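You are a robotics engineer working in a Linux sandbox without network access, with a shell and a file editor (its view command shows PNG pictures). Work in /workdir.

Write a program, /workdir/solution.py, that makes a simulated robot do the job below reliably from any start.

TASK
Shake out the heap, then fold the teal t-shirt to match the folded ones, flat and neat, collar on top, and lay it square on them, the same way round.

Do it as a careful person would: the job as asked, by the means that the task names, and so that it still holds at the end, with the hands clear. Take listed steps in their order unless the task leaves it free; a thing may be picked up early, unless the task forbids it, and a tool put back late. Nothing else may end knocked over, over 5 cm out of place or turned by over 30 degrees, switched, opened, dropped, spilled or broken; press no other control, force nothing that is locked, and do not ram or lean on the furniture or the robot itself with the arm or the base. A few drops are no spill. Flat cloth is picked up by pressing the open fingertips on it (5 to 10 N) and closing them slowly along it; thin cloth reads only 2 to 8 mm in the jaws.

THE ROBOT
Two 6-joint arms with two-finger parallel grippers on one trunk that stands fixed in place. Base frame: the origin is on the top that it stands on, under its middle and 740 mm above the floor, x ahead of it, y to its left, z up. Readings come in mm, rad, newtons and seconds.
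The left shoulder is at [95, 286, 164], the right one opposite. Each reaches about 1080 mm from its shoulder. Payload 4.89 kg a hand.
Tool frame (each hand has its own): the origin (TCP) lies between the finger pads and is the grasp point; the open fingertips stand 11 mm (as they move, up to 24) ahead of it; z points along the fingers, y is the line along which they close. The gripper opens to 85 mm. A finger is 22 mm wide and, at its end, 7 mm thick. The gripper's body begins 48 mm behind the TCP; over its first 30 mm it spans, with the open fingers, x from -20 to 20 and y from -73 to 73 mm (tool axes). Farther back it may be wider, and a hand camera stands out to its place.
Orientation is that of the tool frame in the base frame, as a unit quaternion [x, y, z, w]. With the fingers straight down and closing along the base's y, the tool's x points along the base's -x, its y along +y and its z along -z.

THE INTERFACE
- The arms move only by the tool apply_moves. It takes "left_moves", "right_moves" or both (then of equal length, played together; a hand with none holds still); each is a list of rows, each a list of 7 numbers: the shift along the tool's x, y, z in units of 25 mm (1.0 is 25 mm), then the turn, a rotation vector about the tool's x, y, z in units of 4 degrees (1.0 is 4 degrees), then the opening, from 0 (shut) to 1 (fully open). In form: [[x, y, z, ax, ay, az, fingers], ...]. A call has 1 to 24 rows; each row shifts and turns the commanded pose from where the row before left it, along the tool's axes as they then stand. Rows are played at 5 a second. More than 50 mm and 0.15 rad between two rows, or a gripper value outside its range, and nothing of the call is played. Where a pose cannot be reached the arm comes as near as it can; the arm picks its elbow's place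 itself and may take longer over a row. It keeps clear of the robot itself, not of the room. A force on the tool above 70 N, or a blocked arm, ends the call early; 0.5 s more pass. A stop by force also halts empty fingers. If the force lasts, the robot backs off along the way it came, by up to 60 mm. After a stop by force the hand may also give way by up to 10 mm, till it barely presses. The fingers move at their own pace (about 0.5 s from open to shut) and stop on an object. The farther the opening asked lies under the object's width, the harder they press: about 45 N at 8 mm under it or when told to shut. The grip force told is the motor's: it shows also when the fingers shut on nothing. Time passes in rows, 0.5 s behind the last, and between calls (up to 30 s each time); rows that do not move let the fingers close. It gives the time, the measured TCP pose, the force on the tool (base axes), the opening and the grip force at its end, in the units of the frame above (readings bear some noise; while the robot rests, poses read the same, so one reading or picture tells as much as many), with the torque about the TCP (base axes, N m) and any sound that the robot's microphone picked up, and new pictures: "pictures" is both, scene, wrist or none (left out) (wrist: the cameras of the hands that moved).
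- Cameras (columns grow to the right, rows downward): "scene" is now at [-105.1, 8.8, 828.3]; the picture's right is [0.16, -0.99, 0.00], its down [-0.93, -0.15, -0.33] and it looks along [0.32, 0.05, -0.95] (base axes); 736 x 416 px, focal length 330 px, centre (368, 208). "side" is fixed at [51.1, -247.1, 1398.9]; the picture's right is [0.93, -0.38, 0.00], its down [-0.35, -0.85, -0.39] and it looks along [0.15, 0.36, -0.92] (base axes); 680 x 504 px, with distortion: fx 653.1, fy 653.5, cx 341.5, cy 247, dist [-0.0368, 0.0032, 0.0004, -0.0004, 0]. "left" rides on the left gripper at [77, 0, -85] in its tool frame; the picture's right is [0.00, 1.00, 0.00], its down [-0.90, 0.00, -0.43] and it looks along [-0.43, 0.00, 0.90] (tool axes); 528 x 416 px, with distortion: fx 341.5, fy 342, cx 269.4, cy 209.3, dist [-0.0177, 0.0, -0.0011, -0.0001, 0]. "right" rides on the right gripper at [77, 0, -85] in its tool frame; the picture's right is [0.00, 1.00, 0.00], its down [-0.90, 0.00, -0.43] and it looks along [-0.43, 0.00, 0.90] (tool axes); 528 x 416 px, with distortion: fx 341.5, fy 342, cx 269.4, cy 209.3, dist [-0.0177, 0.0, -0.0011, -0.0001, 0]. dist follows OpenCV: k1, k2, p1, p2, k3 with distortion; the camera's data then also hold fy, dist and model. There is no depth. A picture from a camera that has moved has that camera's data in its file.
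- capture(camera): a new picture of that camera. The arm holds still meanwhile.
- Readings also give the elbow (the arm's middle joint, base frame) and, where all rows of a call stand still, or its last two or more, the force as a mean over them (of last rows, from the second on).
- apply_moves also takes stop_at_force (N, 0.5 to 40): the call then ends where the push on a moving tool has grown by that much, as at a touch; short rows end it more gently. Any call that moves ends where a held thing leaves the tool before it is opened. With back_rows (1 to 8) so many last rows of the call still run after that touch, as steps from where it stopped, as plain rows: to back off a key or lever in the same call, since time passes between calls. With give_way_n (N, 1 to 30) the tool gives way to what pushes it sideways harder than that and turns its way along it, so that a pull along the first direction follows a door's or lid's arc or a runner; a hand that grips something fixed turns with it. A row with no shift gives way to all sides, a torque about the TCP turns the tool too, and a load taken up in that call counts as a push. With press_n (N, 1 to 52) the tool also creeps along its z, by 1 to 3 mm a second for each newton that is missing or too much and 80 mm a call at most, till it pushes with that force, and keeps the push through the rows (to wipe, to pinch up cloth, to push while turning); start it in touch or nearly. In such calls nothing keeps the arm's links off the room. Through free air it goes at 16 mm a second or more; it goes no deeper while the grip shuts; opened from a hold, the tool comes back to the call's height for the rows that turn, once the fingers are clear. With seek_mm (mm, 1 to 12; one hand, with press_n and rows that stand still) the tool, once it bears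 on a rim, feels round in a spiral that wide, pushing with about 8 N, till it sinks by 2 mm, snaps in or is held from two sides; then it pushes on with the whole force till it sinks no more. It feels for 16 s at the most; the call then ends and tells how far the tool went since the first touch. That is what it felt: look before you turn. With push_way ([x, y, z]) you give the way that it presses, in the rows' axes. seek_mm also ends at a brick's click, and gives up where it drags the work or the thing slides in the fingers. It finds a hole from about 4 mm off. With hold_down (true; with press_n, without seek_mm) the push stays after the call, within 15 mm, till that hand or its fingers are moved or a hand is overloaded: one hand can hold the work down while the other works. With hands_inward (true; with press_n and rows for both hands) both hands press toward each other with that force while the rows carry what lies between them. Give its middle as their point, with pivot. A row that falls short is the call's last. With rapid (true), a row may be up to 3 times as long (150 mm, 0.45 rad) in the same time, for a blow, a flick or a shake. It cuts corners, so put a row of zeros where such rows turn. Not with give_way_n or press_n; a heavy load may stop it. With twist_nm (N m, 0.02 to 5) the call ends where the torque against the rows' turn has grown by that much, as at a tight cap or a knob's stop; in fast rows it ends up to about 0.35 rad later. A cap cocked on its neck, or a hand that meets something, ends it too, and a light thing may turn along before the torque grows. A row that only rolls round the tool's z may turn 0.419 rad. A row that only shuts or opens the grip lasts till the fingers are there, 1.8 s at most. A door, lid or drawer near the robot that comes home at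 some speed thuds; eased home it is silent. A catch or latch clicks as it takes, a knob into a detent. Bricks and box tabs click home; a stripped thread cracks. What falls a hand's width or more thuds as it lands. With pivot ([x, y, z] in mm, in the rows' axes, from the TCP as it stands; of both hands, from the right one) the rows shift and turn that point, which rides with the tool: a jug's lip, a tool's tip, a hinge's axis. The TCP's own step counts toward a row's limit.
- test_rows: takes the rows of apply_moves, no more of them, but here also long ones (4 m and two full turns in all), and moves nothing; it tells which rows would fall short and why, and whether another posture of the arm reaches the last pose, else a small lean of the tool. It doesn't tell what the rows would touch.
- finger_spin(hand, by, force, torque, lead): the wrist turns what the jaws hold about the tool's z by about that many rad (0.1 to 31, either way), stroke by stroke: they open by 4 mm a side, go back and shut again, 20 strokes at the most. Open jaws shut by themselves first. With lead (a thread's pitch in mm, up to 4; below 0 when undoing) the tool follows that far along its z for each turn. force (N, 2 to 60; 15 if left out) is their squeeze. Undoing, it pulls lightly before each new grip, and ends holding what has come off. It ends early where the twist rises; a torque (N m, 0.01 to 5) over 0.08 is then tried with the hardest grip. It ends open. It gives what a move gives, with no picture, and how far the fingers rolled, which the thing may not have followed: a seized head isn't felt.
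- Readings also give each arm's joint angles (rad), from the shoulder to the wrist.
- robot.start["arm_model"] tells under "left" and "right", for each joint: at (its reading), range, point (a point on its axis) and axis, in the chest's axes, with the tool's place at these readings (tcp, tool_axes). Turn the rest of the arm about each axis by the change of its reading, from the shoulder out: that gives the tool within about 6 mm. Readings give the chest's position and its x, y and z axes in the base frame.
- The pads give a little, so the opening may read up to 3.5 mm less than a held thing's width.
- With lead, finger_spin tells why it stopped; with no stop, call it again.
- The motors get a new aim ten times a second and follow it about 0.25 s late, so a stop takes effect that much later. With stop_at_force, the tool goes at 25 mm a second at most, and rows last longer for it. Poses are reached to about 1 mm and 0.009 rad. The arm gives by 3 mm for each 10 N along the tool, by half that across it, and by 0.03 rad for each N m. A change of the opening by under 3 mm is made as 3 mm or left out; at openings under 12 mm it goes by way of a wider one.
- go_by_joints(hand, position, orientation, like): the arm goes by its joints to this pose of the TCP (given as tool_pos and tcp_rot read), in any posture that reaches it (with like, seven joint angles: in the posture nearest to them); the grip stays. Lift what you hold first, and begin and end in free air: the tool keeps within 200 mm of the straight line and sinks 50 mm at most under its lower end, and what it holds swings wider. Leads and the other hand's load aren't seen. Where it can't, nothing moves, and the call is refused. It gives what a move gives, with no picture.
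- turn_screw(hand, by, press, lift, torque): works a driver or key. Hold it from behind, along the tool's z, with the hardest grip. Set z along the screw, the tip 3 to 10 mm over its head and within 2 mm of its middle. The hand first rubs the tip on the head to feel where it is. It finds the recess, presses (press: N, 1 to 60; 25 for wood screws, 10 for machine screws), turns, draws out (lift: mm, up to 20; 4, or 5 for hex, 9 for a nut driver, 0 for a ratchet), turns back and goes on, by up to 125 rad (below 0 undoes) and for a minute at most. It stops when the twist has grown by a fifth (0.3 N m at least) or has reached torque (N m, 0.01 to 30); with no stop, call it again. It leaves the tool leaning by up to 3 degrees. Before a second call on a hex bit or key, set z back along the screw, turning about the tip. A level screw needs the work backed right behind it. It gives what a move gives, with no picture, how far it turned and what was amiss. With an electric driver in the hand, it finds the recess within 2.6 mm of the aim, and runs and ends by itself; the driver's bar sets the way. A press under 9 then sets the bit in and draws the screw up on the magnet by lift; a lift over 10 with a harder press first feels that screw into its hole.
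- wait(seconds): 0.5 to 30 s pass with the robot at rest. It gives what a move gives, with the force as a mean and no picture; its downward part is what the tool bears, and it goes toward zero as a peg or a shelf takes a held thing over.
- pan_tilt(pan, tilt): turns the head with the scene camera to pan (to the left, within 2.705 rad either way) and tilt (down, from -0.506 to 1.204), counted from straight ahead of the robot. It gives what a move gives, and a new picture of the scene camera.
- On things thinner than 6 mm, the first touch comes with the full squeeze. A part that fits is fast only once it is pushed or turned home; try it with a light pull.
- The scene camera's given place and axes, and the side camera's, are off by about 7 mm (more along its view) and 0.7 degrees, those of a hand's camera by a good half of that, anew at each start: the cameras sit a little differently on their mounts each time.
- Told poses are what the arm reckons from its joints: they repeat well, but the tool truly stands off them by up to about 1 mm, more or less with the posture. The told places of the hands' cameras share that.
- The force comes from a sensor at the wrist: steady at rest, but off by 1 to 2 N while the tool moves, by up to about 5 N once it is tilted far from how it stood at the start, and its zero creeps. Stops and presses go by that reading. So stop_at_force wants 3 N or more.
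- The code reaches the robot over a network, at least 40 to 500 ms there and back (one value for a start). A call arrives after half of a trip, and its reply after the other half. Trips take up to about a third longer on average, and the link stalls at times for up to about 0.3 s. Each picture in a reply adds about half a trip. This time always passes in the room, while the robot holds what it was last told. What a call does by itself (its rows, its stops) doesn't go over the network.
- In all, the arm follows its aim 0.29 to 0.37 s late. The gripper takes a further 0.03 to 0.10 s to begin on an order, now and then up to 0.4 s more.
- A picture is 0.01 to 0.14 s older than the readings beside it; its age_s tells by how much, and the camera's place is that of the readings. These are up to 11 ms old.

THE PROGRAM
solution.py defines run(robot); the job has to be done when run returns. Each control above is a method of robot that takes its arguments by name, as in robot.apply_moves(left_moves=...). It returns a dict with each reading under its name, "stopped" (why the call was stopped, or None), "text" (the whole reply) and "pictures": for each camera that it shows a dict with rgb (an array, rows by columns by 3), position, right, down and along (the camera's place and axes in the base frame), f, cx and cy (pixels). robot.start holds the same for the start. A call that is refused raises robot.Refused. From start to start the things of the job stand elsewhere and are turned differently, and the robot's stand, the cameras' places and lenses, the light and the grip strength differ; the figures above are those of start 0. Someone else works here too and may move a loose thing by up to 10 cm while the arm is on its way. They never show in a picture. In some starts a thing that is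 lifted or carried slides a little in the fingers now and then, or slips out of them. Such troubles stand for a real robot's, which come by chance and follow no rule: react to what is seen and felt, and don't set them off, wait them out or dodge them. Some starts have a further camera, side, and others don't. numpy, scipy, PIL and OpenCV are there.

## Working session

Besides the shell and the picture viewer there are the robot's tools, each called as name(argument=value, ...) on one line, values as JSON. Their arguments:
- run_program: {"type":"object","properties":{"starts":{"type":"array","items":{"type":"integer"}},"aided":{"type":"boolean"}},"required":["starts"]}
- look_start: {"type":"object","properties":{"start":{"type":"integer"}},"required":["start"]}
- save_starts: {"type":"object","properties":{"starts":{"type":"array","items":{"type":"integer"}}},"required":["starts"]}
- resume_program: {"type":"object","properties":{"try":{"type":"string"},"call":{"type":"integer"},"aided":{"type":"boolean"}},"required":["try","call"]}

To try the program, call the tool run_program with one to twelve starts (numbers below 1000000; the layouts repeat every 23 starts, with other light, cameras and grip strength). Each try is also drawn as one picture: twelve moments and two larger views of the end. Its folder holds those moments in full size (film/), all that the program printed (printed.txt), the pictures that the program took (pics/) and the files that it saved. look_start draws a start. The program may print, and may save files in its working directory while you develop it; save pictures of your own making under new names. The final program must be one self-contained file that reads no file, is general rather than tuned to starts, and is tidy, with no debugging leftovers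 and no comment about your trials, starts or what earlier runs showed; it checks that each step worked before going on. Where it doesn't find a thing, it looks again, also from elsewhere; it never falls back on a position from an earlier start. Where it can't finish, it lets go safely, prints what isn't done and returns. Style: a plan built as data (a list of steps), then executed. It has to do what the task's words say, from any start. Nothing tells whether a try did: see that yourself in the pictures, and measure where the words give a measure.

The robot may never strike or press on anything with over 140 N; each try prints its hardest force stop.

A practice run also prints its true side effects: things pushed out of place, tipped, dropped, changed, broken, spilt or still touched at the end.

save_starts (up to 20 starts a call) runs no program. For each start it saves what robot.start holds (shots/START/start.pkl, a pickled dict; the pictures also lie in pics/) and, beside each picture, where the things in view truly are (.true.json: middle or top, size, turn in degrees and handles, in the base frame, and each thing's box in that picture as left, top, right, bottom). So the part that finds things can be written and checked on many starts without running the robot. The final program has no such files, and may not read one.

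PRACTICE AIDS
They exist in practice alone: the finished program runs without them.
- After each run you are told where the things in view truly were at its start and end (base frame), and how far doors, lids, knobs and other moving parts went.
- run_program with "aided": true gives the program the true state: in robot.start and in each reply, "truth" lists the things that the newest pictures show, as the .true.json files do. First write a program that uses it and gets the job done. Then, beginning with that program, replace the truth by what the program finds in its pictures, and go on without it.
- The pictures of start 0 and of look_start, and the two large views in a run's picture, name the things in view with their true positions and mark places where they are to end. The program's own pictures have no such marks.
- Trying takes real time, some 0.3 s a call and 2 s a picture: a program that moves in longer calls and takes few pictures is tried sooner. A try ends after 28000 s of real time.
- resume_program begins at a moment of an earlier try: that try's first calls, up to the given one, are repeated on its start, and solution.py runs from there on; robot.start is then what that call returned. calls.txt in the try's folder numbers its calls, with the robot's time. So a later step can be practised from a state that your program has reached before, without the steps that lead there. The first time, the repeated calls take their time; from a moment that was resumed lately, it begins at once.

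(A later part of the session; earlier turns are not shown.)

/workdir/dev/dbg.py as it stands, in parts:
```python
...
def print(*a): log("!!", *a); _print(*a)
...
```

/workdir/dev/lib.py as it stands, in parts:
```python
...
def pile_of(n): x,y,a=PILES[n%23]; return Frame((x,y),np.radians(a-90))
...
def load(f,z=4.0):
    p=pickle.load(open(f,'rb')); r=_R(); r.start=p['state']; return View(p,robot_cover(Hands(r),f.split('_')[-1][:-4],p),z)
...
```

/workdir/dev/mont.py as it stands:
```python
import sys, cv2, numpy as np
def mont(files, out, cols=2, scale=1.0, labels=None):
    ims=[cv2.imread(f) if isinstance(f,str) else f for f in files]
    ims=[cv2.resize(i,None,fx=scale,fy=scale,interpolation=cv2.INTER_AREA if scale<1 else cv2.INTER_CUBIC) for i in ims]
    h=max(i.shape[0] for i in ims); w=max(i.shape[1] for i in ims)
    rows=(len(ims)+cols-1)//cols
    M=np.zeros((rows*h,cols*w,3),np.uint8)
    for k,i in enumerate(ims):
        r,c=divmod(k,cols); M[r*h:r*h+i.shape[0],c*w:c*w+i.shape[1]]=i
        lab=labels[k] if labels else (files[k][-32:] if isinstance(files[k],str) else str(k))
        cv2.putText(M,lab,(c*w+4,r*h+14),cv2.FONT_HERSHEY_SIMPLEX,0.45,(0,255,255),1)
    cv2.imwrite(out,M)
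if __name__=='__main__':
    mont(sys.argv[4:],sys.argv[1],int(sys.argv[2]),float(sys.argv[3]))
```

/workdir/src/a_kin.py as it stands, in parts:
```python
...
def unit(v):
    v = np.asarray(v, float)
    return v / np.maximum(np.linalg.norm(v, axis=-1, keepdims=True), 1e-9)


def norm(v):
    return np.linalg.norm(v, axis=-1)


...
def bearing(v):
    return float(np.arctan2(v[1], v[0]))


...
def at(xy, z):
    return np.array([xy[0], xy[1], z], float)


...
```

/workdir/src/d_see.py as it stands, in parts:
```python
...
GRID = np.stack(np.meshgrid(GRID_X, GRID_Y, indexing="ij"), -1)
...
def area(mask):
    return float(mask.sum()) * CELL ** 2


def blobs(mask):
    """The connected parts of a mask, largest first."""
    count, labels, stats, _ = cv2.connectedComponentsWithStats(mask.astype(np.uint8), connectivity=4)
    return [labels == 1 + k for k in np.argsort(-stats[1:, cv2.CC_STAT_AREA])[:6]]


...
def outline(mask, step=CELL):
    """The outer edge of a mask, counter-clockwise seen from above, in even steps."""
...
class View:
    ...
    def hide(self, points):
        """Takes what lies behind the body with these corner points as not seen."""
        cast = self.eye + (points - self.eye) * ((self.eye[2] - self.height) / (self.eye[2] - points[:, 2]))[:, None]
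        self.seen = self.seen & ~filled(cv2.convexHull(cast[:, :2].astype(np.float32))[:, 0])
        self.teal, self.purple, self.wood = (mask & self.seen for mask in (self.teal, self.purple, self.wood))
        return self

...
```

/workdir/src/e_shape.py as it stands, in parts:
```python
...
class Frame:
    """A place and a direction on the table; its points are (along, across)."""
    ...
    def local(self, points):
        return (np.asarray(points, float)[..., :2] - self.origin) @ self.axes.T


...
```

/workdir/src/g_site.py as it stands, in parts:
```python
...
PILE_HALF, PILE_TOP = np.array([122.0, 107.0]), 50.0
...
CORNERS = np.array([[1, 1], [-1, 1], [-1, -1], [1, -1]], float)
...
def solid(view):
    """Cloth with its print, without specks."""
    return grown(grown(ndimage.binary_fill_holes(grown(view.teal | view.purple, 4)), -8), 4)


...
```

```bash
cd /workdir; export OMP_NUM_THREADS=1; cat > /tmp/q8.py <<'E'
exec(open('/workdir/dev/lib.py').read())
last=None
for f in sorted(glob.glob('/workdir/runs/017_start105/p[0-9]*.pkl')):
    p=pickle.load(open(f,'rb')); T=p['state'].get('truth') or []
    t=[t for t in (T if isinstance(T,list) else T['things']) if t['name']=='folded teal t-shirt']
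    if t and t[0].get('centre')!=last: last=t[0].get('centre'); print(f[-18:],t[0])
for n in (93,96,97,98,103,106):
    rows=[]
    for f in sorted(glob.glob(f'/workdir/runs/017_start{n}/p[0-9]*.pkl')):
        p=pickle.load(open(f,'rb')); nm='<'.join(p['names'])
        if not ('see<check_flat' in nm or 'see<fold' in nm or 'see<stack' in nm): continue
        T=p['state'].get('truth') or []; t=[t for t in (T if isinstance(T,list) else T['things']) if t['name']=='teal t-shirt'][0]
        if 'check_flat' in nm: rows=[]
        rows.append((f,p,t))
    t=rows[0][2]; C=np.array(t['own_corners'])[:,:2]; N=np.array(t['neck'])[:2]; H=C[:2].mean(0); F=Frame(H+240*unit(N-H),bearing(N-H))
    print(n,'len',norm(N-H).round())
    for f,p,t in rows:
        v=load(f,8.); m=max(blobs(solid(v)),key=lambda b:area(b&(norm(GRID-F([100,0]))<200))); L=F.local(outline(m)); S=p['frames']['shirt']; S=Frame(S[:2],S[2])
        ed=[]
        for a in (170,60,-80,-200):
            s=L[abs(L[:,0]-a)<8,1]; ed.append('%4.0f/%4.0f'%(s.max(),s.min()) if len(s) else '    -    ')
        print('  ',f[-14:-4].ljust(11),'neck',F.local(t['neck']).round(),'hem',F.local(np.array(t['own_corners'])[:2]).round().tolist(),'edges',' '.join(ed),'frame top/bottom',F.local(S([[200,0],[-220,0]]))[:,1].round(),'ends',L[:,0].max().round(),L[:,0].min().round())
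E
python3 /tmp/q8.py; grep -B3 -A3 STOP runs/017_start94/log.txt | grep -B3 -A3 -v 'hang<' | grep -E 'STOP' | grep -v 'hang<' | cut -c1-260; grep -h -B4 -E 'no room for the arms|fell short|no room to spread' runs/017_start*/log.txt | cut -c1-230
```

```text
t105/p004_left.pkl {'name': 'folded teal t-shirt', 'centre': [359.0, 317.0, 40.0], 'size': [215.0, 244.0, 21.0], 'yaw': 79.0, 'tilt': 0, 'foot_top_z': [30.0, 50.0]}
105/p030_right.pkl {'name': 'folded teal t-shirt', 'centre': [361.0, 338.0, 40.0], 'size': [215.0, 244.0, 21.0], 'yaw': 91.0, 'tilt': 0, 'foot_top_z': [30.0, 50.0]}
93 len 464.0
   p094_right  neck [224.   0.] hem [[-241.0, -167.0], [-239.0, 167.0]] edges  188/-175  233/-216  181/-167  180/-169 frame top/bottom [ 1. -3.] ends 218.0 -246.0
   p102_right  neck [229.  -6.] hem [[-242.0, -61.0], [-240.0, 163.0]] edges  176/ -85  217/ -91  168/-103  168/-110 frame top/bottom [14.  9.] ends 222.0 -247.0
   p110_right  neck [226.  -8.] hem [[-249.0, -45.0], [-231.0, 60.0]] edges  128/ -97  123/ -96  117/-100  110/-103 frame top/bottom [23. -5.] ends 230.0 -247.0
   p120_right  neck [223. -23.] hem [[222.0, -25.0], [190.0, 80.0]] edges  137/-102  148/ -83     -         -     frame top/bottom [18.  2.] ends 235.0 -6.0
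96 len 459.0
   p070_right  neck [219.  -0.] hem [[-238.0, -165.0], [-242.0, 165.0]] edges  176/-186  220/-226  176/-171  170/-173 frame top/bottom [-1. -3.] ends 222.0 -242.0
   p078_right  neck [221.   3.] hem [[-240.0, -57.0], [-253.0, 148.0]] edges  176/-102  218/-102  167/-111  160/-110 frame top/bottom [8. 2.] ends 227.0 -249.0
   /p086_left  neck [222.   1.] hem [[-243.0, -46.0], [-248.0, 68.0]] edges  110/-112  111/-110  111/-114  110/-108 frame top/bottom [ 5. -6.] ends 234.0 -250.0
   /p096_left  neck [210.   6.] hem [[222.0, -59.0], [218.0, 74.0]] edges  124/-110  123/-107     -         -     frame top/bottom [-1. -0.] ends 224.0 -24.0
   /p105_left  neck [225.  12.] hem [[231.0, -53.0], [227.0, 80.0]] edges  128/-109  122/-110     -         -     frame top/bottom [-1. -0.] ends 241.0 -8.0
97 len 454.0
   p142_right  neck [214.   0.] hem [[-243.0, -157.0], [-237.0, 157.0]] edges  197/-171  216/-193  187/-166  183/-163 frame top/bottom [-3. 16.] ends 223.0 -249.0
   p150_right  neck [224.  -0.] hem [[-243.0, -60.0], [-240.0, 147.0]] edges  190/ -91  213/ -94  177/-103  172/-102 frame top/bottom [18. 13.] ends 228.0 -255.0
   /p158_left  neck [221.   3.] hem [[-246.0, -63.0], [-231.0, 80.0]] edges  131/ -93  135/ -95  132/-102  128/-105 frame top/bottom [14.  3.] ends 234.0 -253.0
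   /p168_left  neck [215. -12.] hem [[221.0, -66.0], [223.0, 101.0]] edges  147/-103  154/ -96     -         -     frame top/bottom [22. 11.] ends 234.0 -10.0
98 len 460.0
   /p161_left  neck [220.   0.] hem [[-242.0, -167.0], [-238.0, 167.0]] edges     -      230/-151  183/-136  179/-124 frame top/bottom [-2. -1.] ends 157.0 -243.0
   /p169_left  neck [219.  -2.] hem [[-244.0, -56.0], [-246.0, 150.0]] edges  200/-100  211/-106  163/-114  154/-115 frame top/bottom [15.  9.] ends 236.0 -240.0
   /p177_left  neck [221.  -7.] hem [[-245.0, -45.0], [-237.0, 60.0]] edges  110/ -97  111/-101  116/-103  110/-101 frame top/bottom [  3. -10.] ends 225.0 -254.0
   /p187_left  neck [220.  -3.] hem [[202.0, -40.0], [201.0, 64.0]] edges  110/-104  106/-115     -         -     frame top/bottom [6. 6.] ends 226.0 -28.0
103 len 450.0
   p082_right  neck [210.   0.] hem [[-245.0, -172.0], [-235.0, 172.0]] edges  202/-196  240/-247  175/-179  174/-177 frame top/bottom [ 0. 14.] ends 218.0 -252.0
   p090_right  neck [212.  -8.] hem [[-246.0, -54.0], [-237.0, 158.0]] edges  189/-121  224/-120  161/-123  161/-121 frame top/bottom [1. 4.] ends 221.0 -257.0
   /p098_left  neck [210. -12.] hem [[-250.0, -39.0], [-243.0, 53.0]] edges   95/-119  100/-114  105/-109  105/-103 frame top/bottom [-16. -15.] ends 218.0 -260.0
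   /p108_left  neck [208. -11.] hem [[197.0, -65.0], [200.0, 36.0]] edges   99/-128  102/-122     -         -     frame top/bottom [-12.   4.] ends 212.0 -33.0
106 len 464.0
   p056_right  neck [224.   0.] hem [[-243.0, -173.0], [-237.0, 173.0]] edges  191/-159  233/-232  174/-173  172/-171 frame top/bottom [ 7. 16.] ends 227.0 -245.0
   p064_right  neck [225.  -6.] hem [[-240.0, -70.0], [-245.0, 154.0]] edges  185/-117  223/-111  160/-119  154/-118 frame top/bottom [3. 3.] ends 231.0 -246.0
   /p072_left  neck [227.   0.] hem [[-240.0, -62.0], [-238.0, 57.0]] edges  106/-108  101/-104  106/-107  104/-103 frame top/bottom [ -5. -14.] ends 232.0 -242.0
   p082_right  neck [220.   6.] hem [[221.0, -59.0], [221.0, 59.0]] edges  106/-115  101/-114     -         -     frame top/bottom [-2.  0.] ends 223.0 -17.0
#24 t=72.7 real=576 cpu=31  travel<look<see<lay_flat | l [239, 259, 104] F[-1.6, -0.3, -0.5] w84.7 | r [56, 119, 110] F[0.1, -0.7, 0.4] w85.1 STOP stopped in row 1 (left hand): the arm was blocked (upper arm on the ot SHORT left hand (row 1: the arm would meet
#55 t=142.2 real=1206 cpu=33  grip<put<lay<lay_flat | l [482, 4, 13] F[0.2, 2.1, 0.8] w33.8 | r [304, -166, 14] F[-0.7, 1.8, -0.7] w33.8 STOP stopped in row 1 (left hand): the force on the tool passed its limit a
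#50 t=152.3 real=1511 cpu=28  hang<lay_flat | l [352, 162, 516] F[-0.4, -0.1, 0.2] w3.6 | r [131, 6, 520] F[0.9, 0.4, -1.5] w2.8
#51 t=155.2 real=1541 cpu=28  hang<lay_flat | l [391, 190, 520] F[-1.2, -1.7, -0.2] w3.6 | r [90, -20, 520] F[0.9, 0.6, -1.8] w2.8
#52 t=158.5 real=1579 cpu=28  hang<lay_flat | l [383, 184, 521] F[0.1, -1.1, -0.4] w3.6 | r [98, -15, 521] F[0.9, -0.2, -1.0] w2.4
     hang 183
!! lay it face down: no room for the arms on this way
--
#74 t=223.1 real=2144 cpu=32  hang<shake_out | l [368, -8, 516] F[0.6, -0.4, -0.5] w4.8 | r [271, -106, 517] F[0.1, 0.2, -1.0] w4.1
#75 t=232.5 real=2211 cpu=32  hang<shake_out | l [515, 136, 520] F[-1.0, -1.9, -0.4] w4.8 | r [126, -252, 522] F[1.3, 0.8, -1.2] w3.6 STOP stopped in row 19 (right hand): the force on the tool changed by as mu
#76 t=235.9 real=2232 cpu=32  hang<shake_out | l [507, 129, 521] F[0.0, -1.2, 0.1] w4.8 | r [133, -246, 522] F[1.1, 0.7, -0.6] w3.6
     hang 275
!! shake out the shirt: the arms have no room to spread the shirt
--
#38 t=100.8 real=925 cpu=24  hang<lay_flat | l [378, 177, 516] F[-0.7, 0.5, -0.3] w2.8 | r [117, -7, 520] F[-0.1, 0.3, 0.6] w3.6
#39 t=103.4 real=947 cpu=24  hang<lay_flat | l [416, 204, 521] F[-0.8, 0.5, -0.6] w2.8 | r [78, -33, 520] F[0.9, 0.8, 0.9] w3.6
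#40 t=106.5 real=977 cpu=24  hang<lay_flat | l [408, 197, 520] F[-0.4, -0.1, 0.0] w2.8 | r [86, -28, 520] F[0.4, 0.2, 0.7] w3.6
     hang 206
!! lay it face down: no room for the arms on this way
--
#41 t=136.6 real=1134 cpu=37  put<lay<lay_flat | l [184, 340, 217] F[0.4, 0.0, 1.1] w3.3 | r [461, 42, 159] F[-0.7, -1.0, -0.1] w3.3 SHORT left hand (row 1: the arm would meet the robot's body; short by 42.0 mm and 0.052 rad)
#42 t=137.7 real=1144 cpu=37  put<lay<lay_flat | l [184, 340, 217] F[0.5, 0.1, 0.9] w3.3 | r [462, 44, 157] F[-0.9, -0.6, 0.3] w3.3 SHORT left hand (row 1: the arm would meet the robot's body; short by 42.0 mm and 0.052 rad)
#43 t=138.8 real=1154 cpu=37  put<lay<lay_flat | l [184, 340, 217] F[0.5, 0.0, 1.1] w3.3 | r [463, 45, 154] F[-1.0, -0.7, 0.3] w3.3 SHORT left hand (row 1: the arm would meet the robot's body; short by 42.0 mm and 0.052 rad)
#44 t=140.0 real=1165 cpu=37  put<lay<lay_flat | l [184, 340, 217] F[0.4, 0.0, 1.0] w3.3 | r [465, 45, 153] F[-1.0, -0.8, 0.5] w3.3 SHORT left hand (row 1: the arm would meet the robot's body; short by 42.0 mm and 0.052 rad)
!! lay it face down: an arm fell short
```

```bash
cd /workdir; sed -n '/^#18 /,/^#31 /p' runs/017_start105/log.txt | cut -c1-220; echo; sed -n '/^#18 /,/^#30 /p' runs/017_start94/log.txt | cut -c1-330;  sed -n '/^#52 /,/^#58 /p' runs/017_start94/log.txt | cut -c1-330; echo; sed -n '/^#30 /,/^#40 /p' runs/017_start98/log.txt | cut -c1-260; grep -n -E '^ *(2[0-9]|55)\b' runs/017_start94/calls.txt | cut -c1-400; cat runs/017_start94/printed.txt | tail -3; sed -n '/^def trail_way/,/^def /p' dev/old1/i_ways.py
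```

```text
#18 t=54.8 real=462 cpu=19 left look<see<lay_flat
     truth [[335.0, 98.0, 1.0], [373.0, -129.0, 2.0], [230.0, -176.0, 1.0], [186.0, 87.0, 24.0]] neck [140.0, -153.0, 29.0] open 0.45 top 50.0
     find_neck [364.   7.] misfit 3.4 print False
!! lay it face down: the shoulders do not show
     find_hem [369.  -4.] misfit 11.7 half 146
     plan_lift ([[362.0, -129.0], [105.0, -173.0]], (None, True))
#19 t=59.1 real=468 cpu=19  travel<pinch<take<shake_out | l [365, -131, 47] F[0.0, 0.0, 0.7] w42.4 | r [105, -175, 44] F[0.3, 0.1, 0.2] w42.0
#20 t=60.0 real=475 cpu=19  pinch<take<shake_out | l [361, -129, 6] F[0.3, 0.6, 1.3] w42.4 | r [106, -173, 7] F[-0.2, -1.2, 5.9] w42.0
#21 t=66.2 real=558 cpu=19  pinch<take<shake_out | l [362, -130, 5] F[-1.4, 1.4, 7.5] w6.1 | r [106, -172, 8] F[-1.2, 0.1, 7.1] w8.0
#22 t=68.7 real=590 cpu=19  hang<shake_out | l [440, 42, 518] F[-2.0, 0.3, -0.9] w4.4 | r [399, -199, 518] F[0.3, -0.3, 0.2] w6.5
#23 t=73.1 real=642 cpu=20  hang<shake_out | l [458, 136, 519] F[-1.4, 0.0, -0.7] w4.4 | r [383, -294, 520] F[0.3, -0.1, 0.7] w0.0 STOP stopped in row 9 (right hand): the held thing left the tool; the comma
!! shake out the shirt: the cloth is not in the fingers
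#24 t=76.8 real=682 cpu=20  let_go | l [236, -46, 71] F[0.5, 0.1, 0.9] w4.4
#25 t=77.9 real=691 cpu=20  grip<let_go | l [235, -45, 70] F[0.3, 0.1, 0.2] w42.4 | r [383, -294, 520] F[0.2, -0.1, 1.0] w42.8
#26 t=79.1 real=697 cpu=20  shift<let_go | l [235, -46, 150] F[0.0, 0.6, 0.4] w42.4 | r [383, -294, 525] F[0.2, -0.5, 0.4] w42.8
#27 t=82.0 real=700 cpu=20  travel<see<shake_out | l [228, 769, 308] F[0.1, 0.1, 0.8] w85.1 | r [231, -769, 306] F[0.0, 0.3, 0.1] w85.1
#28 t=83.0 real=701 cpu=20  head_view<see<shake_out
     truth [[387.0, -6.0, 15.0], [213.0, 0.0, 9.0], [407.0, -140.0, 44.0], [403.0, -101.0, 1.0]] neck [316.0, -154.0, 2.0] open 0.27 top 71.0
#29 t=86.2 real=705 cpu=20  travel<look<see<shake_out | l [500, 471, 277] F[-0.4, 0.4, 0.2] w85.1 | r [369, -27, 342] F[0.2, -0.4, -0.2] w85.1
#30 t=86.2 real=706 cpu=20 right look<see<shake_out
     truth [[387.0, -6.0, 15.0], [213.0, 0.0, 9.0], [407.0, -140.0, 44.0], [403.0, -101.0, 1.0]] neck [316.0, -154.0, 2.0] open 0.27 top 71.0
     find_hem [ 234. -134.] misfit 15.1 half 146
     plan_lift ([[367.0, -12.0], [445.0, -161.0]], (None, True))
#31 t=90.0 real=714 cpu=20  travel<pinch<take<shake_out | l [365, -11, 46] F[0.5, 0.1, 0.3] w41.6 | r [445, -161, 45] F[-0.5, 0.6, 0.6] w41.6

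#18 t=67.3 real=541 cpu=31  travel<look<see<lay_flat | l [239, 259, 104] F[-1.5, -0.1, -1.0] w84.7 | r [56, 119, 110] F[-0.6, -2.8, -1.4] w85.1 SHORT left hand (row 1: the arm would meet the other arm; short by 22.0 mm and 0.087 rad) SHORT right hand(row 1: the arm would meet the other arm; short by 89.0 mm and 0.105 rad)
#19 t=68.2 real=547 cpu=31  travel<look<see<lay_flat | l [239, 259, 104] F[-1.3, 0.1, -0.6] w84.7 | r [56, 119, 110] F[-0.7, -2.7, -1.0] w85.1 SHORT left hand (row 1: the arm would meet the other arm; short by 28.0 mm and 0.122 rad) SHORT right hand(row 1: the arm would meet the other arm; short by 92.0 mm and 0.105 rad)
#20 t=69.2 real=553 cpu=31  travel<look<see<lay_flat | l [239, 259, 104] F[-1.6, 0.1, -0.5] w84.7 | r [56, 119, 110] F[-0.6, -2.8, -1.5] w85.1 SHORT left hand (row 1: the arm would meet the other arm; short by 28.0 mm and 0.122 rad) SHORT right hand(row 1: the arm would meet the other arm; short by 92.0 mm and 0.105 rad)
#21 t=70.1 real=560 cpu=31  travel<look<see<lay_flat | l [239, 259, 104] F[-1.4, -0.1, -0.7] w84.7 | r [56, 119, 110] F[-0.6, -2.8, -1.2] w85.1 SHORT left hand (row 1: the arm would meet the other arm; short by 29.0 mm and 0.122 rad) SHORT right hand(row 1: the arm would meet the other arm; short by 92.0 mm and 0.105 rad)
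#22 t=71.1 real=565 cpu=31  travel<look<see<lay_flat | l [239, 259, 104] F[-1.4, -0.1, -0.6] w84.7 | r [56, 119, 110] F[-0.7, -3.0, -1.0] w85.1 SHORT left hand (row 1: the arm would meet the other arm; short by 29.0 mm and 0.122 rad) SHORT right hand(row 1: the arm would meet the other arm; short by 92.0 mm and 0.105 rad)
#23 t=72.0 real=571 cpu=31  travel<look<see<lay_flat | l [239, 259, 104] F[-1.5, 0.0, -0.8] w84.7 | r [56, 119, 110] F[-0.6, -2.8, -1.3] w85.1 SHORT left hand (row 1: the arm would meet the other arm; short by 29.0 mm and 0.122 rad) SHORT right hand(row 1: the arm would meet the other arm; short by 92.0 mm and 0.105 rad)
#24 t=72.7 real=576 cpu=31  travel<look<see<lay_flat | l [239, 259, 104] F[-1.6, -0.3, -0.5] w84.7 | r [56, 119, 110] F[0.1, -0.7, 0.4] w85.1 STOP stopped in row 1 (left hand): the arm was blocked (upper arm on the ot SHORT left hand (row 1: the arm would meet the other arm; short by 6.0 mm and 0.052 rad)
#25 t=73.7 real=583 cpu=31  travel<look<see<lay_flat | l [244, 260, 105] F[-0.8, -0.5, -0.4] w84.7 | r [57, 119, 111] F[0.1, -2.8, -0.2] w85.1 SHORT left hand (row 1: the arm would meet the other arm; short by 14.0 mm and 0.192 rad) SHORT right hand(row 1: the arm would meet the other arm; short by 77.0 mm and 0.244 rad)
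#26 t=74.6 real=590 cpu=31  travel<look<see<lay_flat | l [247, 262, 106] F[0.0, -0.1, -0.8] w84.7 | r [60, 120, 120] F[-0.2, -2.1, -0.6] w85.1 SHORT left hand (row 1: the arm would meet the other arm; short by 18.0 mm and 0.227 rad) SHORT right hand(row 1: the arm would meet the other arm; short by 68.0 mm and 0.227 rad)
#27 t=75.6 real=598 cpu=31  travel<look<see<lay_flat | l [247, 262, 106] F[0.0, 0.1, -0.8] w84.7 | r [64, 122, 128] F[-1.3, -3.3, -1.5] w84.7 SHORT left hand (row 1: the arm would meet the other arm; short by 22.0 mm and 0.279 rad) SHORT right hand(row 1: the arm would meet the other arm; short by 66.0 mm and 0.209 rad)
#28 t=76.5 real=605 cpu=31  travel<look<see<lay_flat | l [251, 264, 108] F[-0.9, -0.6, -0.3] w84.7 | r [91, 136, 191] F[-0.6, 0.1, 0.4] w85.1 SHORT left hand (row 1: the arm would meet the other arm; short by 18.0 mm and 0.209 rad)
#29 t=79.0 real=623 cpu=31  travel<look<see<lay_flat | l [500, 470, 279] F[0.0, -0.1, -0.3] w84.7 | r [216, 86, 490] F[0.5, 0.6, 0.2] w85.1
#30 t=79.0 real=625 cpu=31 right look<see<lay_flat
#52 t=134.9 real=1131 cpu=33  hang<lay_flat | l [340, 191, 519] F[-7.6, -8.7, -1.1] w1.9 | r [137, -8, 517] F[7.9, 9.1, -0.7] w3.0
     hang 149
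#53 t=137.3 real=1156 cpu=33  lay<lay_flat | l [190, 346, 466] F[-8.2, -7.4, -1.6] w1.9 | r [-11, 143, 465] F[7.4, 10.1, 0.4] w3.0
#54 t=140.8 real=1192 cpu=33  put<lay<lay_flat | l [507, 34, 13] F[-12.2, -10.3, -0.6] w1.9 | r [301, -169, 13] F[10.8, 14.5, -0.1] w3.0
#55 t=142.2 real=1206 cpu=33  grip<put<lay<lay_flat | l [482, 4, 13] F[0.2, 2.1, 0.8] w33.8 | r [304, -166, 14] F[-0.7, 1.8, -0.7] w33.8 STOP stopped in row 1 (left hand): the force on the tool passed its limit a
#56 t=143.3 real=1214 cpu=33  put<lay<lay_flat | l [522, 13, 78] F[-0.6, 2.1, -0.1] w33.8 | r [320, -190, 79] F[-0.6, 1.5, -0.5] w33.8
#57 t=146.4 real=1220 cpu=34  travel<look<see<check_flat | l [498, 469, 281] F[0.2, -0.1, -0.5] w85.1 | r [283, 38, 543] F[0.0, 1.8, -0.5] w85.1
#58 t=146.4 real=1221 cpu=34 right look<see<check_flat

#30 t=104.7 real=859 cpu=35 right look<see<lay_flat
     truth [[571.0, 39.0, 16.0], [403.0, 105.0, 1.0], [265.0, 140.0, 9.0], [337.0, -89.0, 1.0]] neck [284.0, -87.0, 20.0] open 0.48 top 52.0
     find_neck [395. 130.] misfit 2.3 print False
     plan_lift ([[554.0, 70.0], [235.0, 133.0]], (None, True))
#31 t=109.0 real=865 cpu=37  travel<pinch<take<lay_flat | l [553, 70, 46] F[0.1, 0.0, 0.2] w42.2 | r [234, 133, 47] F[-0.4, -0.5, -0.1] w42.2
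#32 t=110.1 real=871 cpu=37  pinch<take<lay_flat | l [554, 70, 7] F[-0.3, 0.3, 0.7] w42.2 | r [236, 133, 7] F[-0.7, -0.9, 5.3] w42.2
#33 t=116.5 real=951 cpu=37  pinch<take<lay_flat | l [554, 70, 5] F[-1.5, -1.0, 7.2] w3.3 | r [236, 134, 8] F[1.3, -0.7, 6.8] w3.3
#34 t=120.8 real=1004 cpu=37  hang<lay_flat | l [207, 304, 517] F[-0.4, 0.3, -0.6] w3.3 | r [387, 43, 517] F[-0.3, 0.0, -0.3] w3.0
#35 t=123.7 real=1026 cpu=37  hang<lay_flat | l [179, 342, 520] F[0.1, -0.6, 0.1] w3.3 | r [416, 3, 519] F[-0.3, -0.5, -0.6] w3.0
#36 t=127.8 real=1062 cpu=37  hang<lay_flat | l [184, 334, 520] F[0.7, 0.3, -0.1] w3.3 | r [410, 12, 520] F[-0.2, -0.1, 0.1] w3.0
     hang 207
#37 t=130.5 real=1082 cpu=37  lay<lay_flat | l [-15, 200, 465] F[0.5, -0.2, 0.7] w3.3 | r [216, -128, 465] F[-0.4, 0.7, -0.3] w3.3
#38 t=133.1 real=1105 cpu=37  put<lay<lay_flat | l [183, 340, 218] F[0.5, 0.0, 1.2] w3.3 | r [425, 16, 202] F[0.0, -0.5, 0.3] w3.3 SHORT left hand (row 8: the arm would meet the robot's body; short by 20.0 mm and 0.017 rad)
#39 t=134.2 real=1115 cpu=37  put<lay<lay_flat | l [184, 339, 217] F[0.6, 0.0, 0.7] w3.3 | r [445, 31, 177] F[-0.4, -0.1, 0.6] w3.3 SHORT left hand (row 1: the arm would meet the robot's body; short by 41.0 mm and 0.052 rad)
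#40 t=135.4 real=1125 cpu=37  put<lay<lay_flat | l [184, 340, 217] F[0.4, -0.1, 1.3] w3.3 | r [455, 38, 165] F[-0.7, -1.3, -0.2] w3.3 SHORT left hand (row 1: the arm would meet the robot's body; short by 42.0 mm and 0.052 rad)
20:20 69.2 s apply_moves
21:21 70.1 s apply_moves
22:22 71.1 s apply_moves
23:23 72.0 s apply_moves
24:24 72.7 s apply_moves
25:25 73.7 s apply_moves
26:26 74.6 s apply_moves
27:27 75.6 s apply_moves
28:28 76.5 s apply_moves
29:29 79.0 s apply_moves
55:55 142.2 s apply_moves
check that it lies flat: the shirt does not lie flat and face down
lay it face down: the shoulders do not show
Not done: lay it face down; check that it lies flat; fold the right side in; fold the left side in; fold it in half; lay it on the pile; check it on the pile
def trail_way(lane, hand, yaw, length):
    """Hangs the shirt from one hand and lets it down aslant, so that its lowest tip lies out by itself."""
    toward = np.array([0.3, 0.95 * SIDE[hand]]) @ lane.axes
    landing, above = lane([-10, 0]) - 60 * toward, length + 70
    stops = ((0, 400, 0.2), (-70, HANG_HEIGHT, 0.4), (-70, above, 0.35), (length - TRAIL_HEIGHT, TRAIL_HEIGHT, 0.3))
    return [(at(landing + far * toward, z), yaw, inward(lane, SIDE[hand], size)) for far, z, size in stops], landing


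def lay_way(frame, side, yaw, first, last, half_span):
```

```bash
cd /workdir; export OMP_NUM_THREADS=1; sed -n '/^#12 /,/^#18 /p' runs/017_start94/log.txt | cut -c1-330; grep -h SHORT runs/017_start*/log.txt | sed -E 's/.*SHORT ([a-z]+ hand) ?\(row [0-9]+: ([^;]*);.*/\1 \2/' | sort | uniq -c; grep -c SHORT runs/017_start*/log.txt; python3 dev/data.py; cat > /tmp/q9.py <<'E'
exec(open('/workdir/dev/lib.py').read())
import os,re
for d in sorted(glob.glob('/workdir/runs/017_start*')):
    out=[]
    for f in sorted(glob.glob(d+'/p[0-9]*_[lr]*.pkl')):
        p=pickle.load(open(f,'rb')); nm='<'.join(p['names'])
        if not re.search('see<(shake|lay_flat|check_flat)',nm): continue
        v=load(f); G=pile_of(int(d.split('start')[1])); v.hide(np.array([at(c,z) for c in G(CORNERS*(PILE_HALF+9)) for z in (8,PILE_TOP)]))
        out.append('%d:%.0f'%(int(os.path.basename(f)[1:4]),area(blobs(solid(v))[0])/1000))
    print(d[-3:],' '.join(out))
E
python3 /tmp/q9.py; python3 dev/v3.py 9 0.72 017_start9[367] 017_start10[36]
```

```text
#12 t=54.3 real=393 cpu=28  hang<shake_out | l [415, 9, 517] F[-0.3, -0.9, -0.7] w4.2 | r [245, -129, 518] F[1.6, 1.8, -1.8] w4.6
     hang 120
#13 t=58.1 real=434 cpu=30  lay<shake_out | l [485, -71, 520] F[-0.4, -0.4, -0.7] w4.2 | r [315, -216, 520] F[0.7, 1.8, -1.2] w4.6
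#14 t=61.7 real=483 cpu=30  put<lay<shake_out | l [227, 235, 22] F[-1.0, -0.1, -0.5] w4.2 | r [58, 93, 22] F[-0.6, -0.3, 5.5] w4.6
#15 t=63.3 real=508 cpu=30  grip<put<lay<shake_out | l [227, 235, 22] F[-0.6, 0.8, -0.7] w33.8 | r [58, 93, 23] F[-0.6, -0.2, 1.7] w34.6
#16 t=64.6 real=521 cpu=30  put<lay<shake_out | l [212, 253, 85] F[-0.1, 1.2, -0.8] w33.8 | r [42, 110, 83] F[-0.2, -0.7, 0.5] w34.6
#17 t=66.3 real=534 cpu=31  travel<look<see<lay_flat | l [236, 258, 102] F[-1.1, 0.6, -1.2] w84.7 | r [55, 118, 107] F[-0.3, -3.1, -0.3] w85.1 SHORT right hand(row 1: the arm would meet the other arm; short by 68.0 mm and 0.087 rad)
#18 t=67.3 real=541 cpu=31  travel<look<see<lay_flat | l [239, 259, 104] F[-1.5, -0.1, -1.0] w84.7 | r [56, 119, 110] F[-0.6, -2.8, -1.4] w85.1 SHORT left hand (row 1: the arm would meet the other arm; short by 22.0 mm and 0.087 rad) SHORT right hand(row 1: the arm would meet the other arm; short by 89.0 mm and 0.105 rad)
      1 left hand joint 3 at its end (1 is at the shoulder)
      2 left hand the arm would meet the other arm
      7 left hand the arm would meet the robot's body
     10 right hand the arm would meet the other arm
runs/017_start101/log.txt:0
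runs/017_start103/log.txt:0
runs/017_start104/log.txt:0
runs/017_start105/log.txt:0
runs/017_start106/log.txt:0
runs/017_start92/log.txt:0
runs/017_start93/log.txt:0
runs/017_start94/log.txt:13
runs/017_start95/log.txt:0
runs/017_start96/log.txt:0
runs/017_start97/log.txt:0
runs/017_start98/log.txt:7
280
101 6:32 18:43 30:42 42:43 58:49 70:49 83:59 95:54 107:66 119:79 131:78 143:73 155:65 167:47
103 6:33 18:77 30:122 46:153 58:139 70:176 82:179
104 6:31 18:64 20:43 32:69 34:37 46:74 58:82 70:142 82:167 94:145 96:120 108:144 110:86 122:145 134:135 146:137 158:133 170:141 182:126 194:126
105 6:32 18:80 30:49 42:96 54:99 56:77 68:90 80:97 82:52 94:92 106:96 108:87 120:87 132:108 134:34 146:129 158:108 170:106 182:120 194:106
106 6:30 18:78 30:136 32:30 44:156 56:166
t92 6:33 18:58 30:91 47:43 59:37 71:67 83:121 95:101 107:90 119:117 135:140 147:103 159:69 171:99 183:96 195:102
t93 6:31 18:69 30:97 46:132 58:112 70:158 82:110 94:168
t94 6:32 30:78 42:76 58:122 70:36 82:51 94:44 106:42 118:43 130:49 142:42 154:59 166:43 178:62 190:105
t95 6:30 18:47 30:39 42:60 54:73 66:73 78:76 90:60 102:84 114:118 126:93 138:77 150:81 162:69 174:57 186:37 198:43
t96 6:30 18:80 30:107 46:139 58:131 70:166
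t97 6:32 18:79 30:115 42:94 54:126 70:152 82:140 94:150 106:129 118:156 130:139 142:165
t98 6:32 18:78 30:84 51:68 63:40 75:62 87:64 99:42 111:47 123:71 135:146 147:122 159:167 161:128
```

View /workdir/dev/a.png

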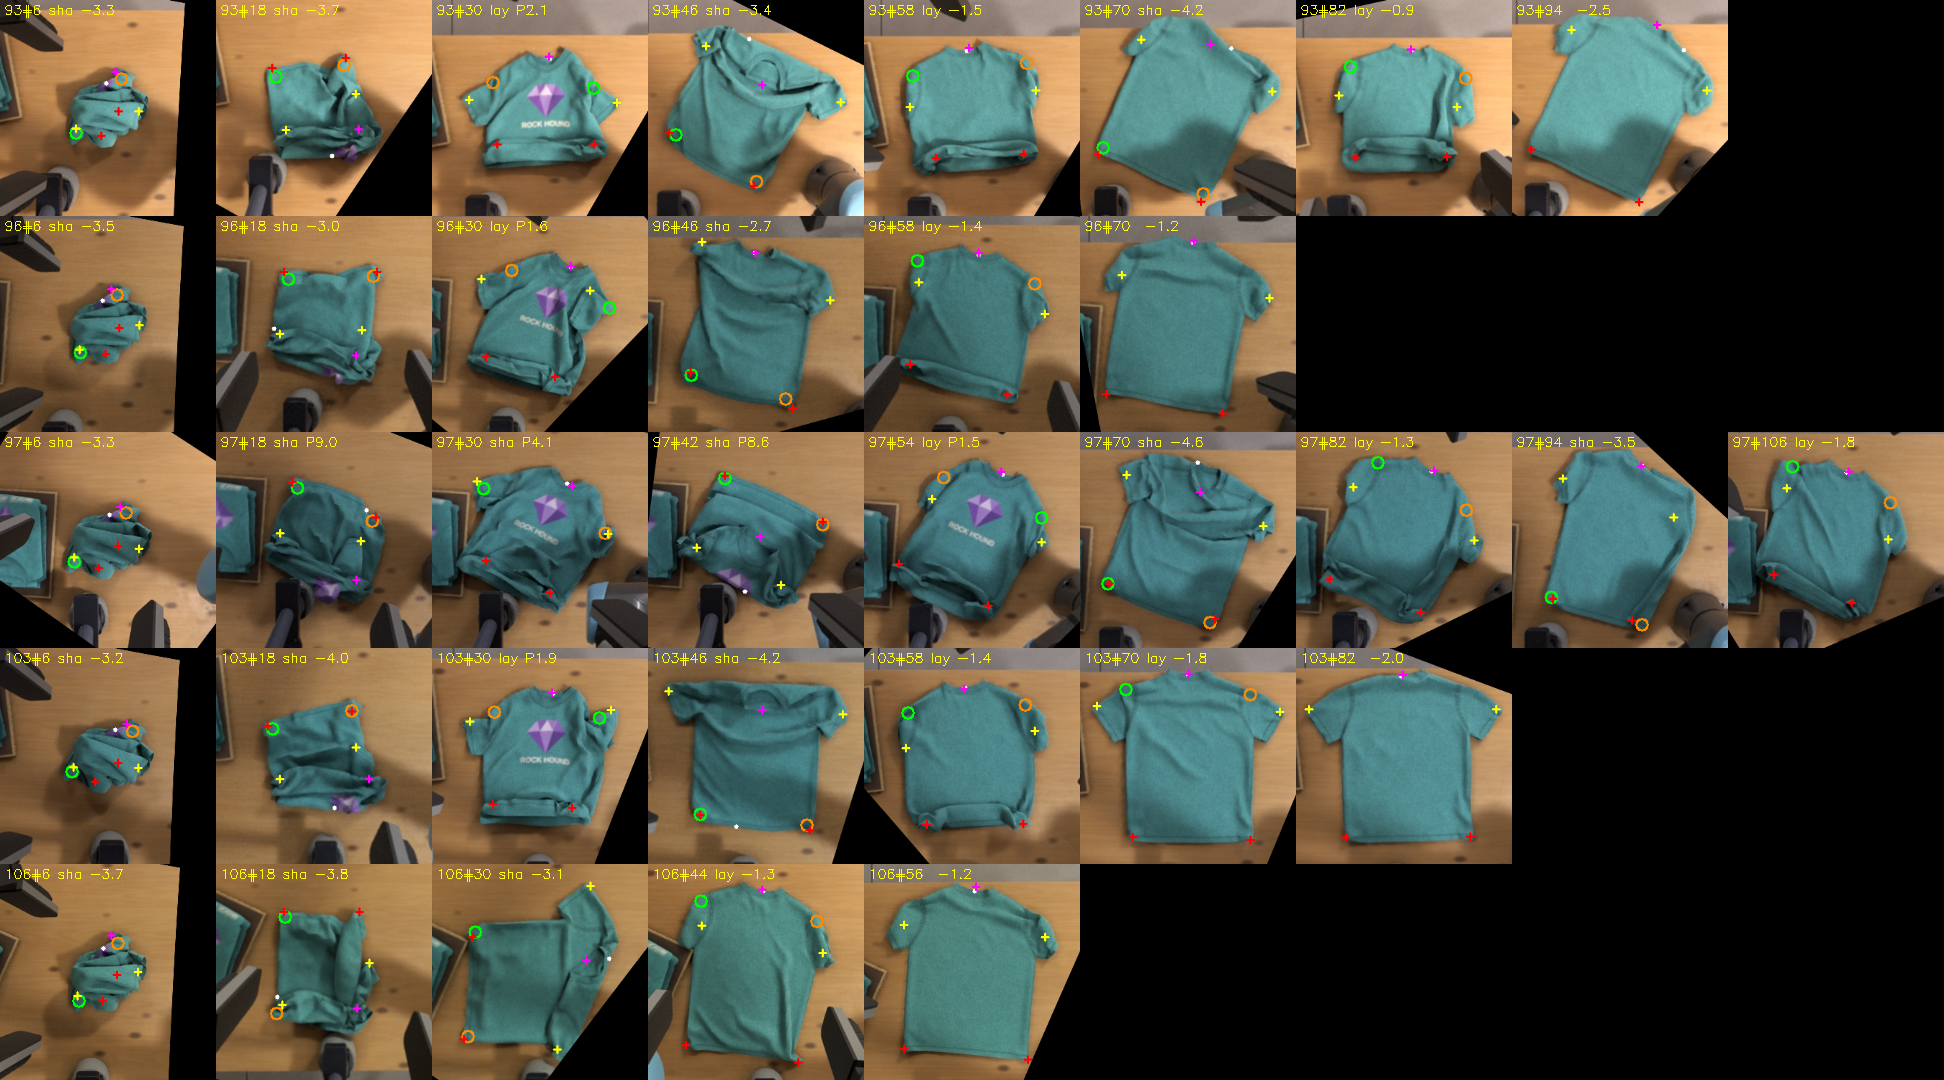

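```bash
cd /workdir; export OMP_NUM_THREADS=1; SKIP=5 python3 dev/v3.py 11 0.58 017_start104 017_start92 017_start105 017_start95; python3 - <<'E'
import cv2,numpy as np
a=cv2.imread('/workdir/dev/a.png'); print(a.shape)
E
SKIP=6 python3 dev/v3.py 5 1.1 017_start104 017_start92; cp dev/a.png /tmp/1.png;  SKIP=11 python3 dev/v3.py 5 1.1 017_start104 017_start92; python3 -c "
import cv2,numpy as np
cv2.imwrite('/workdir/dev/a.png',np.vstack([cv2.imread('/tmp/1.png'),cv2.imread('/workdir/dev/a.png')]))"
```

```text
(696, 1914, 3)
```

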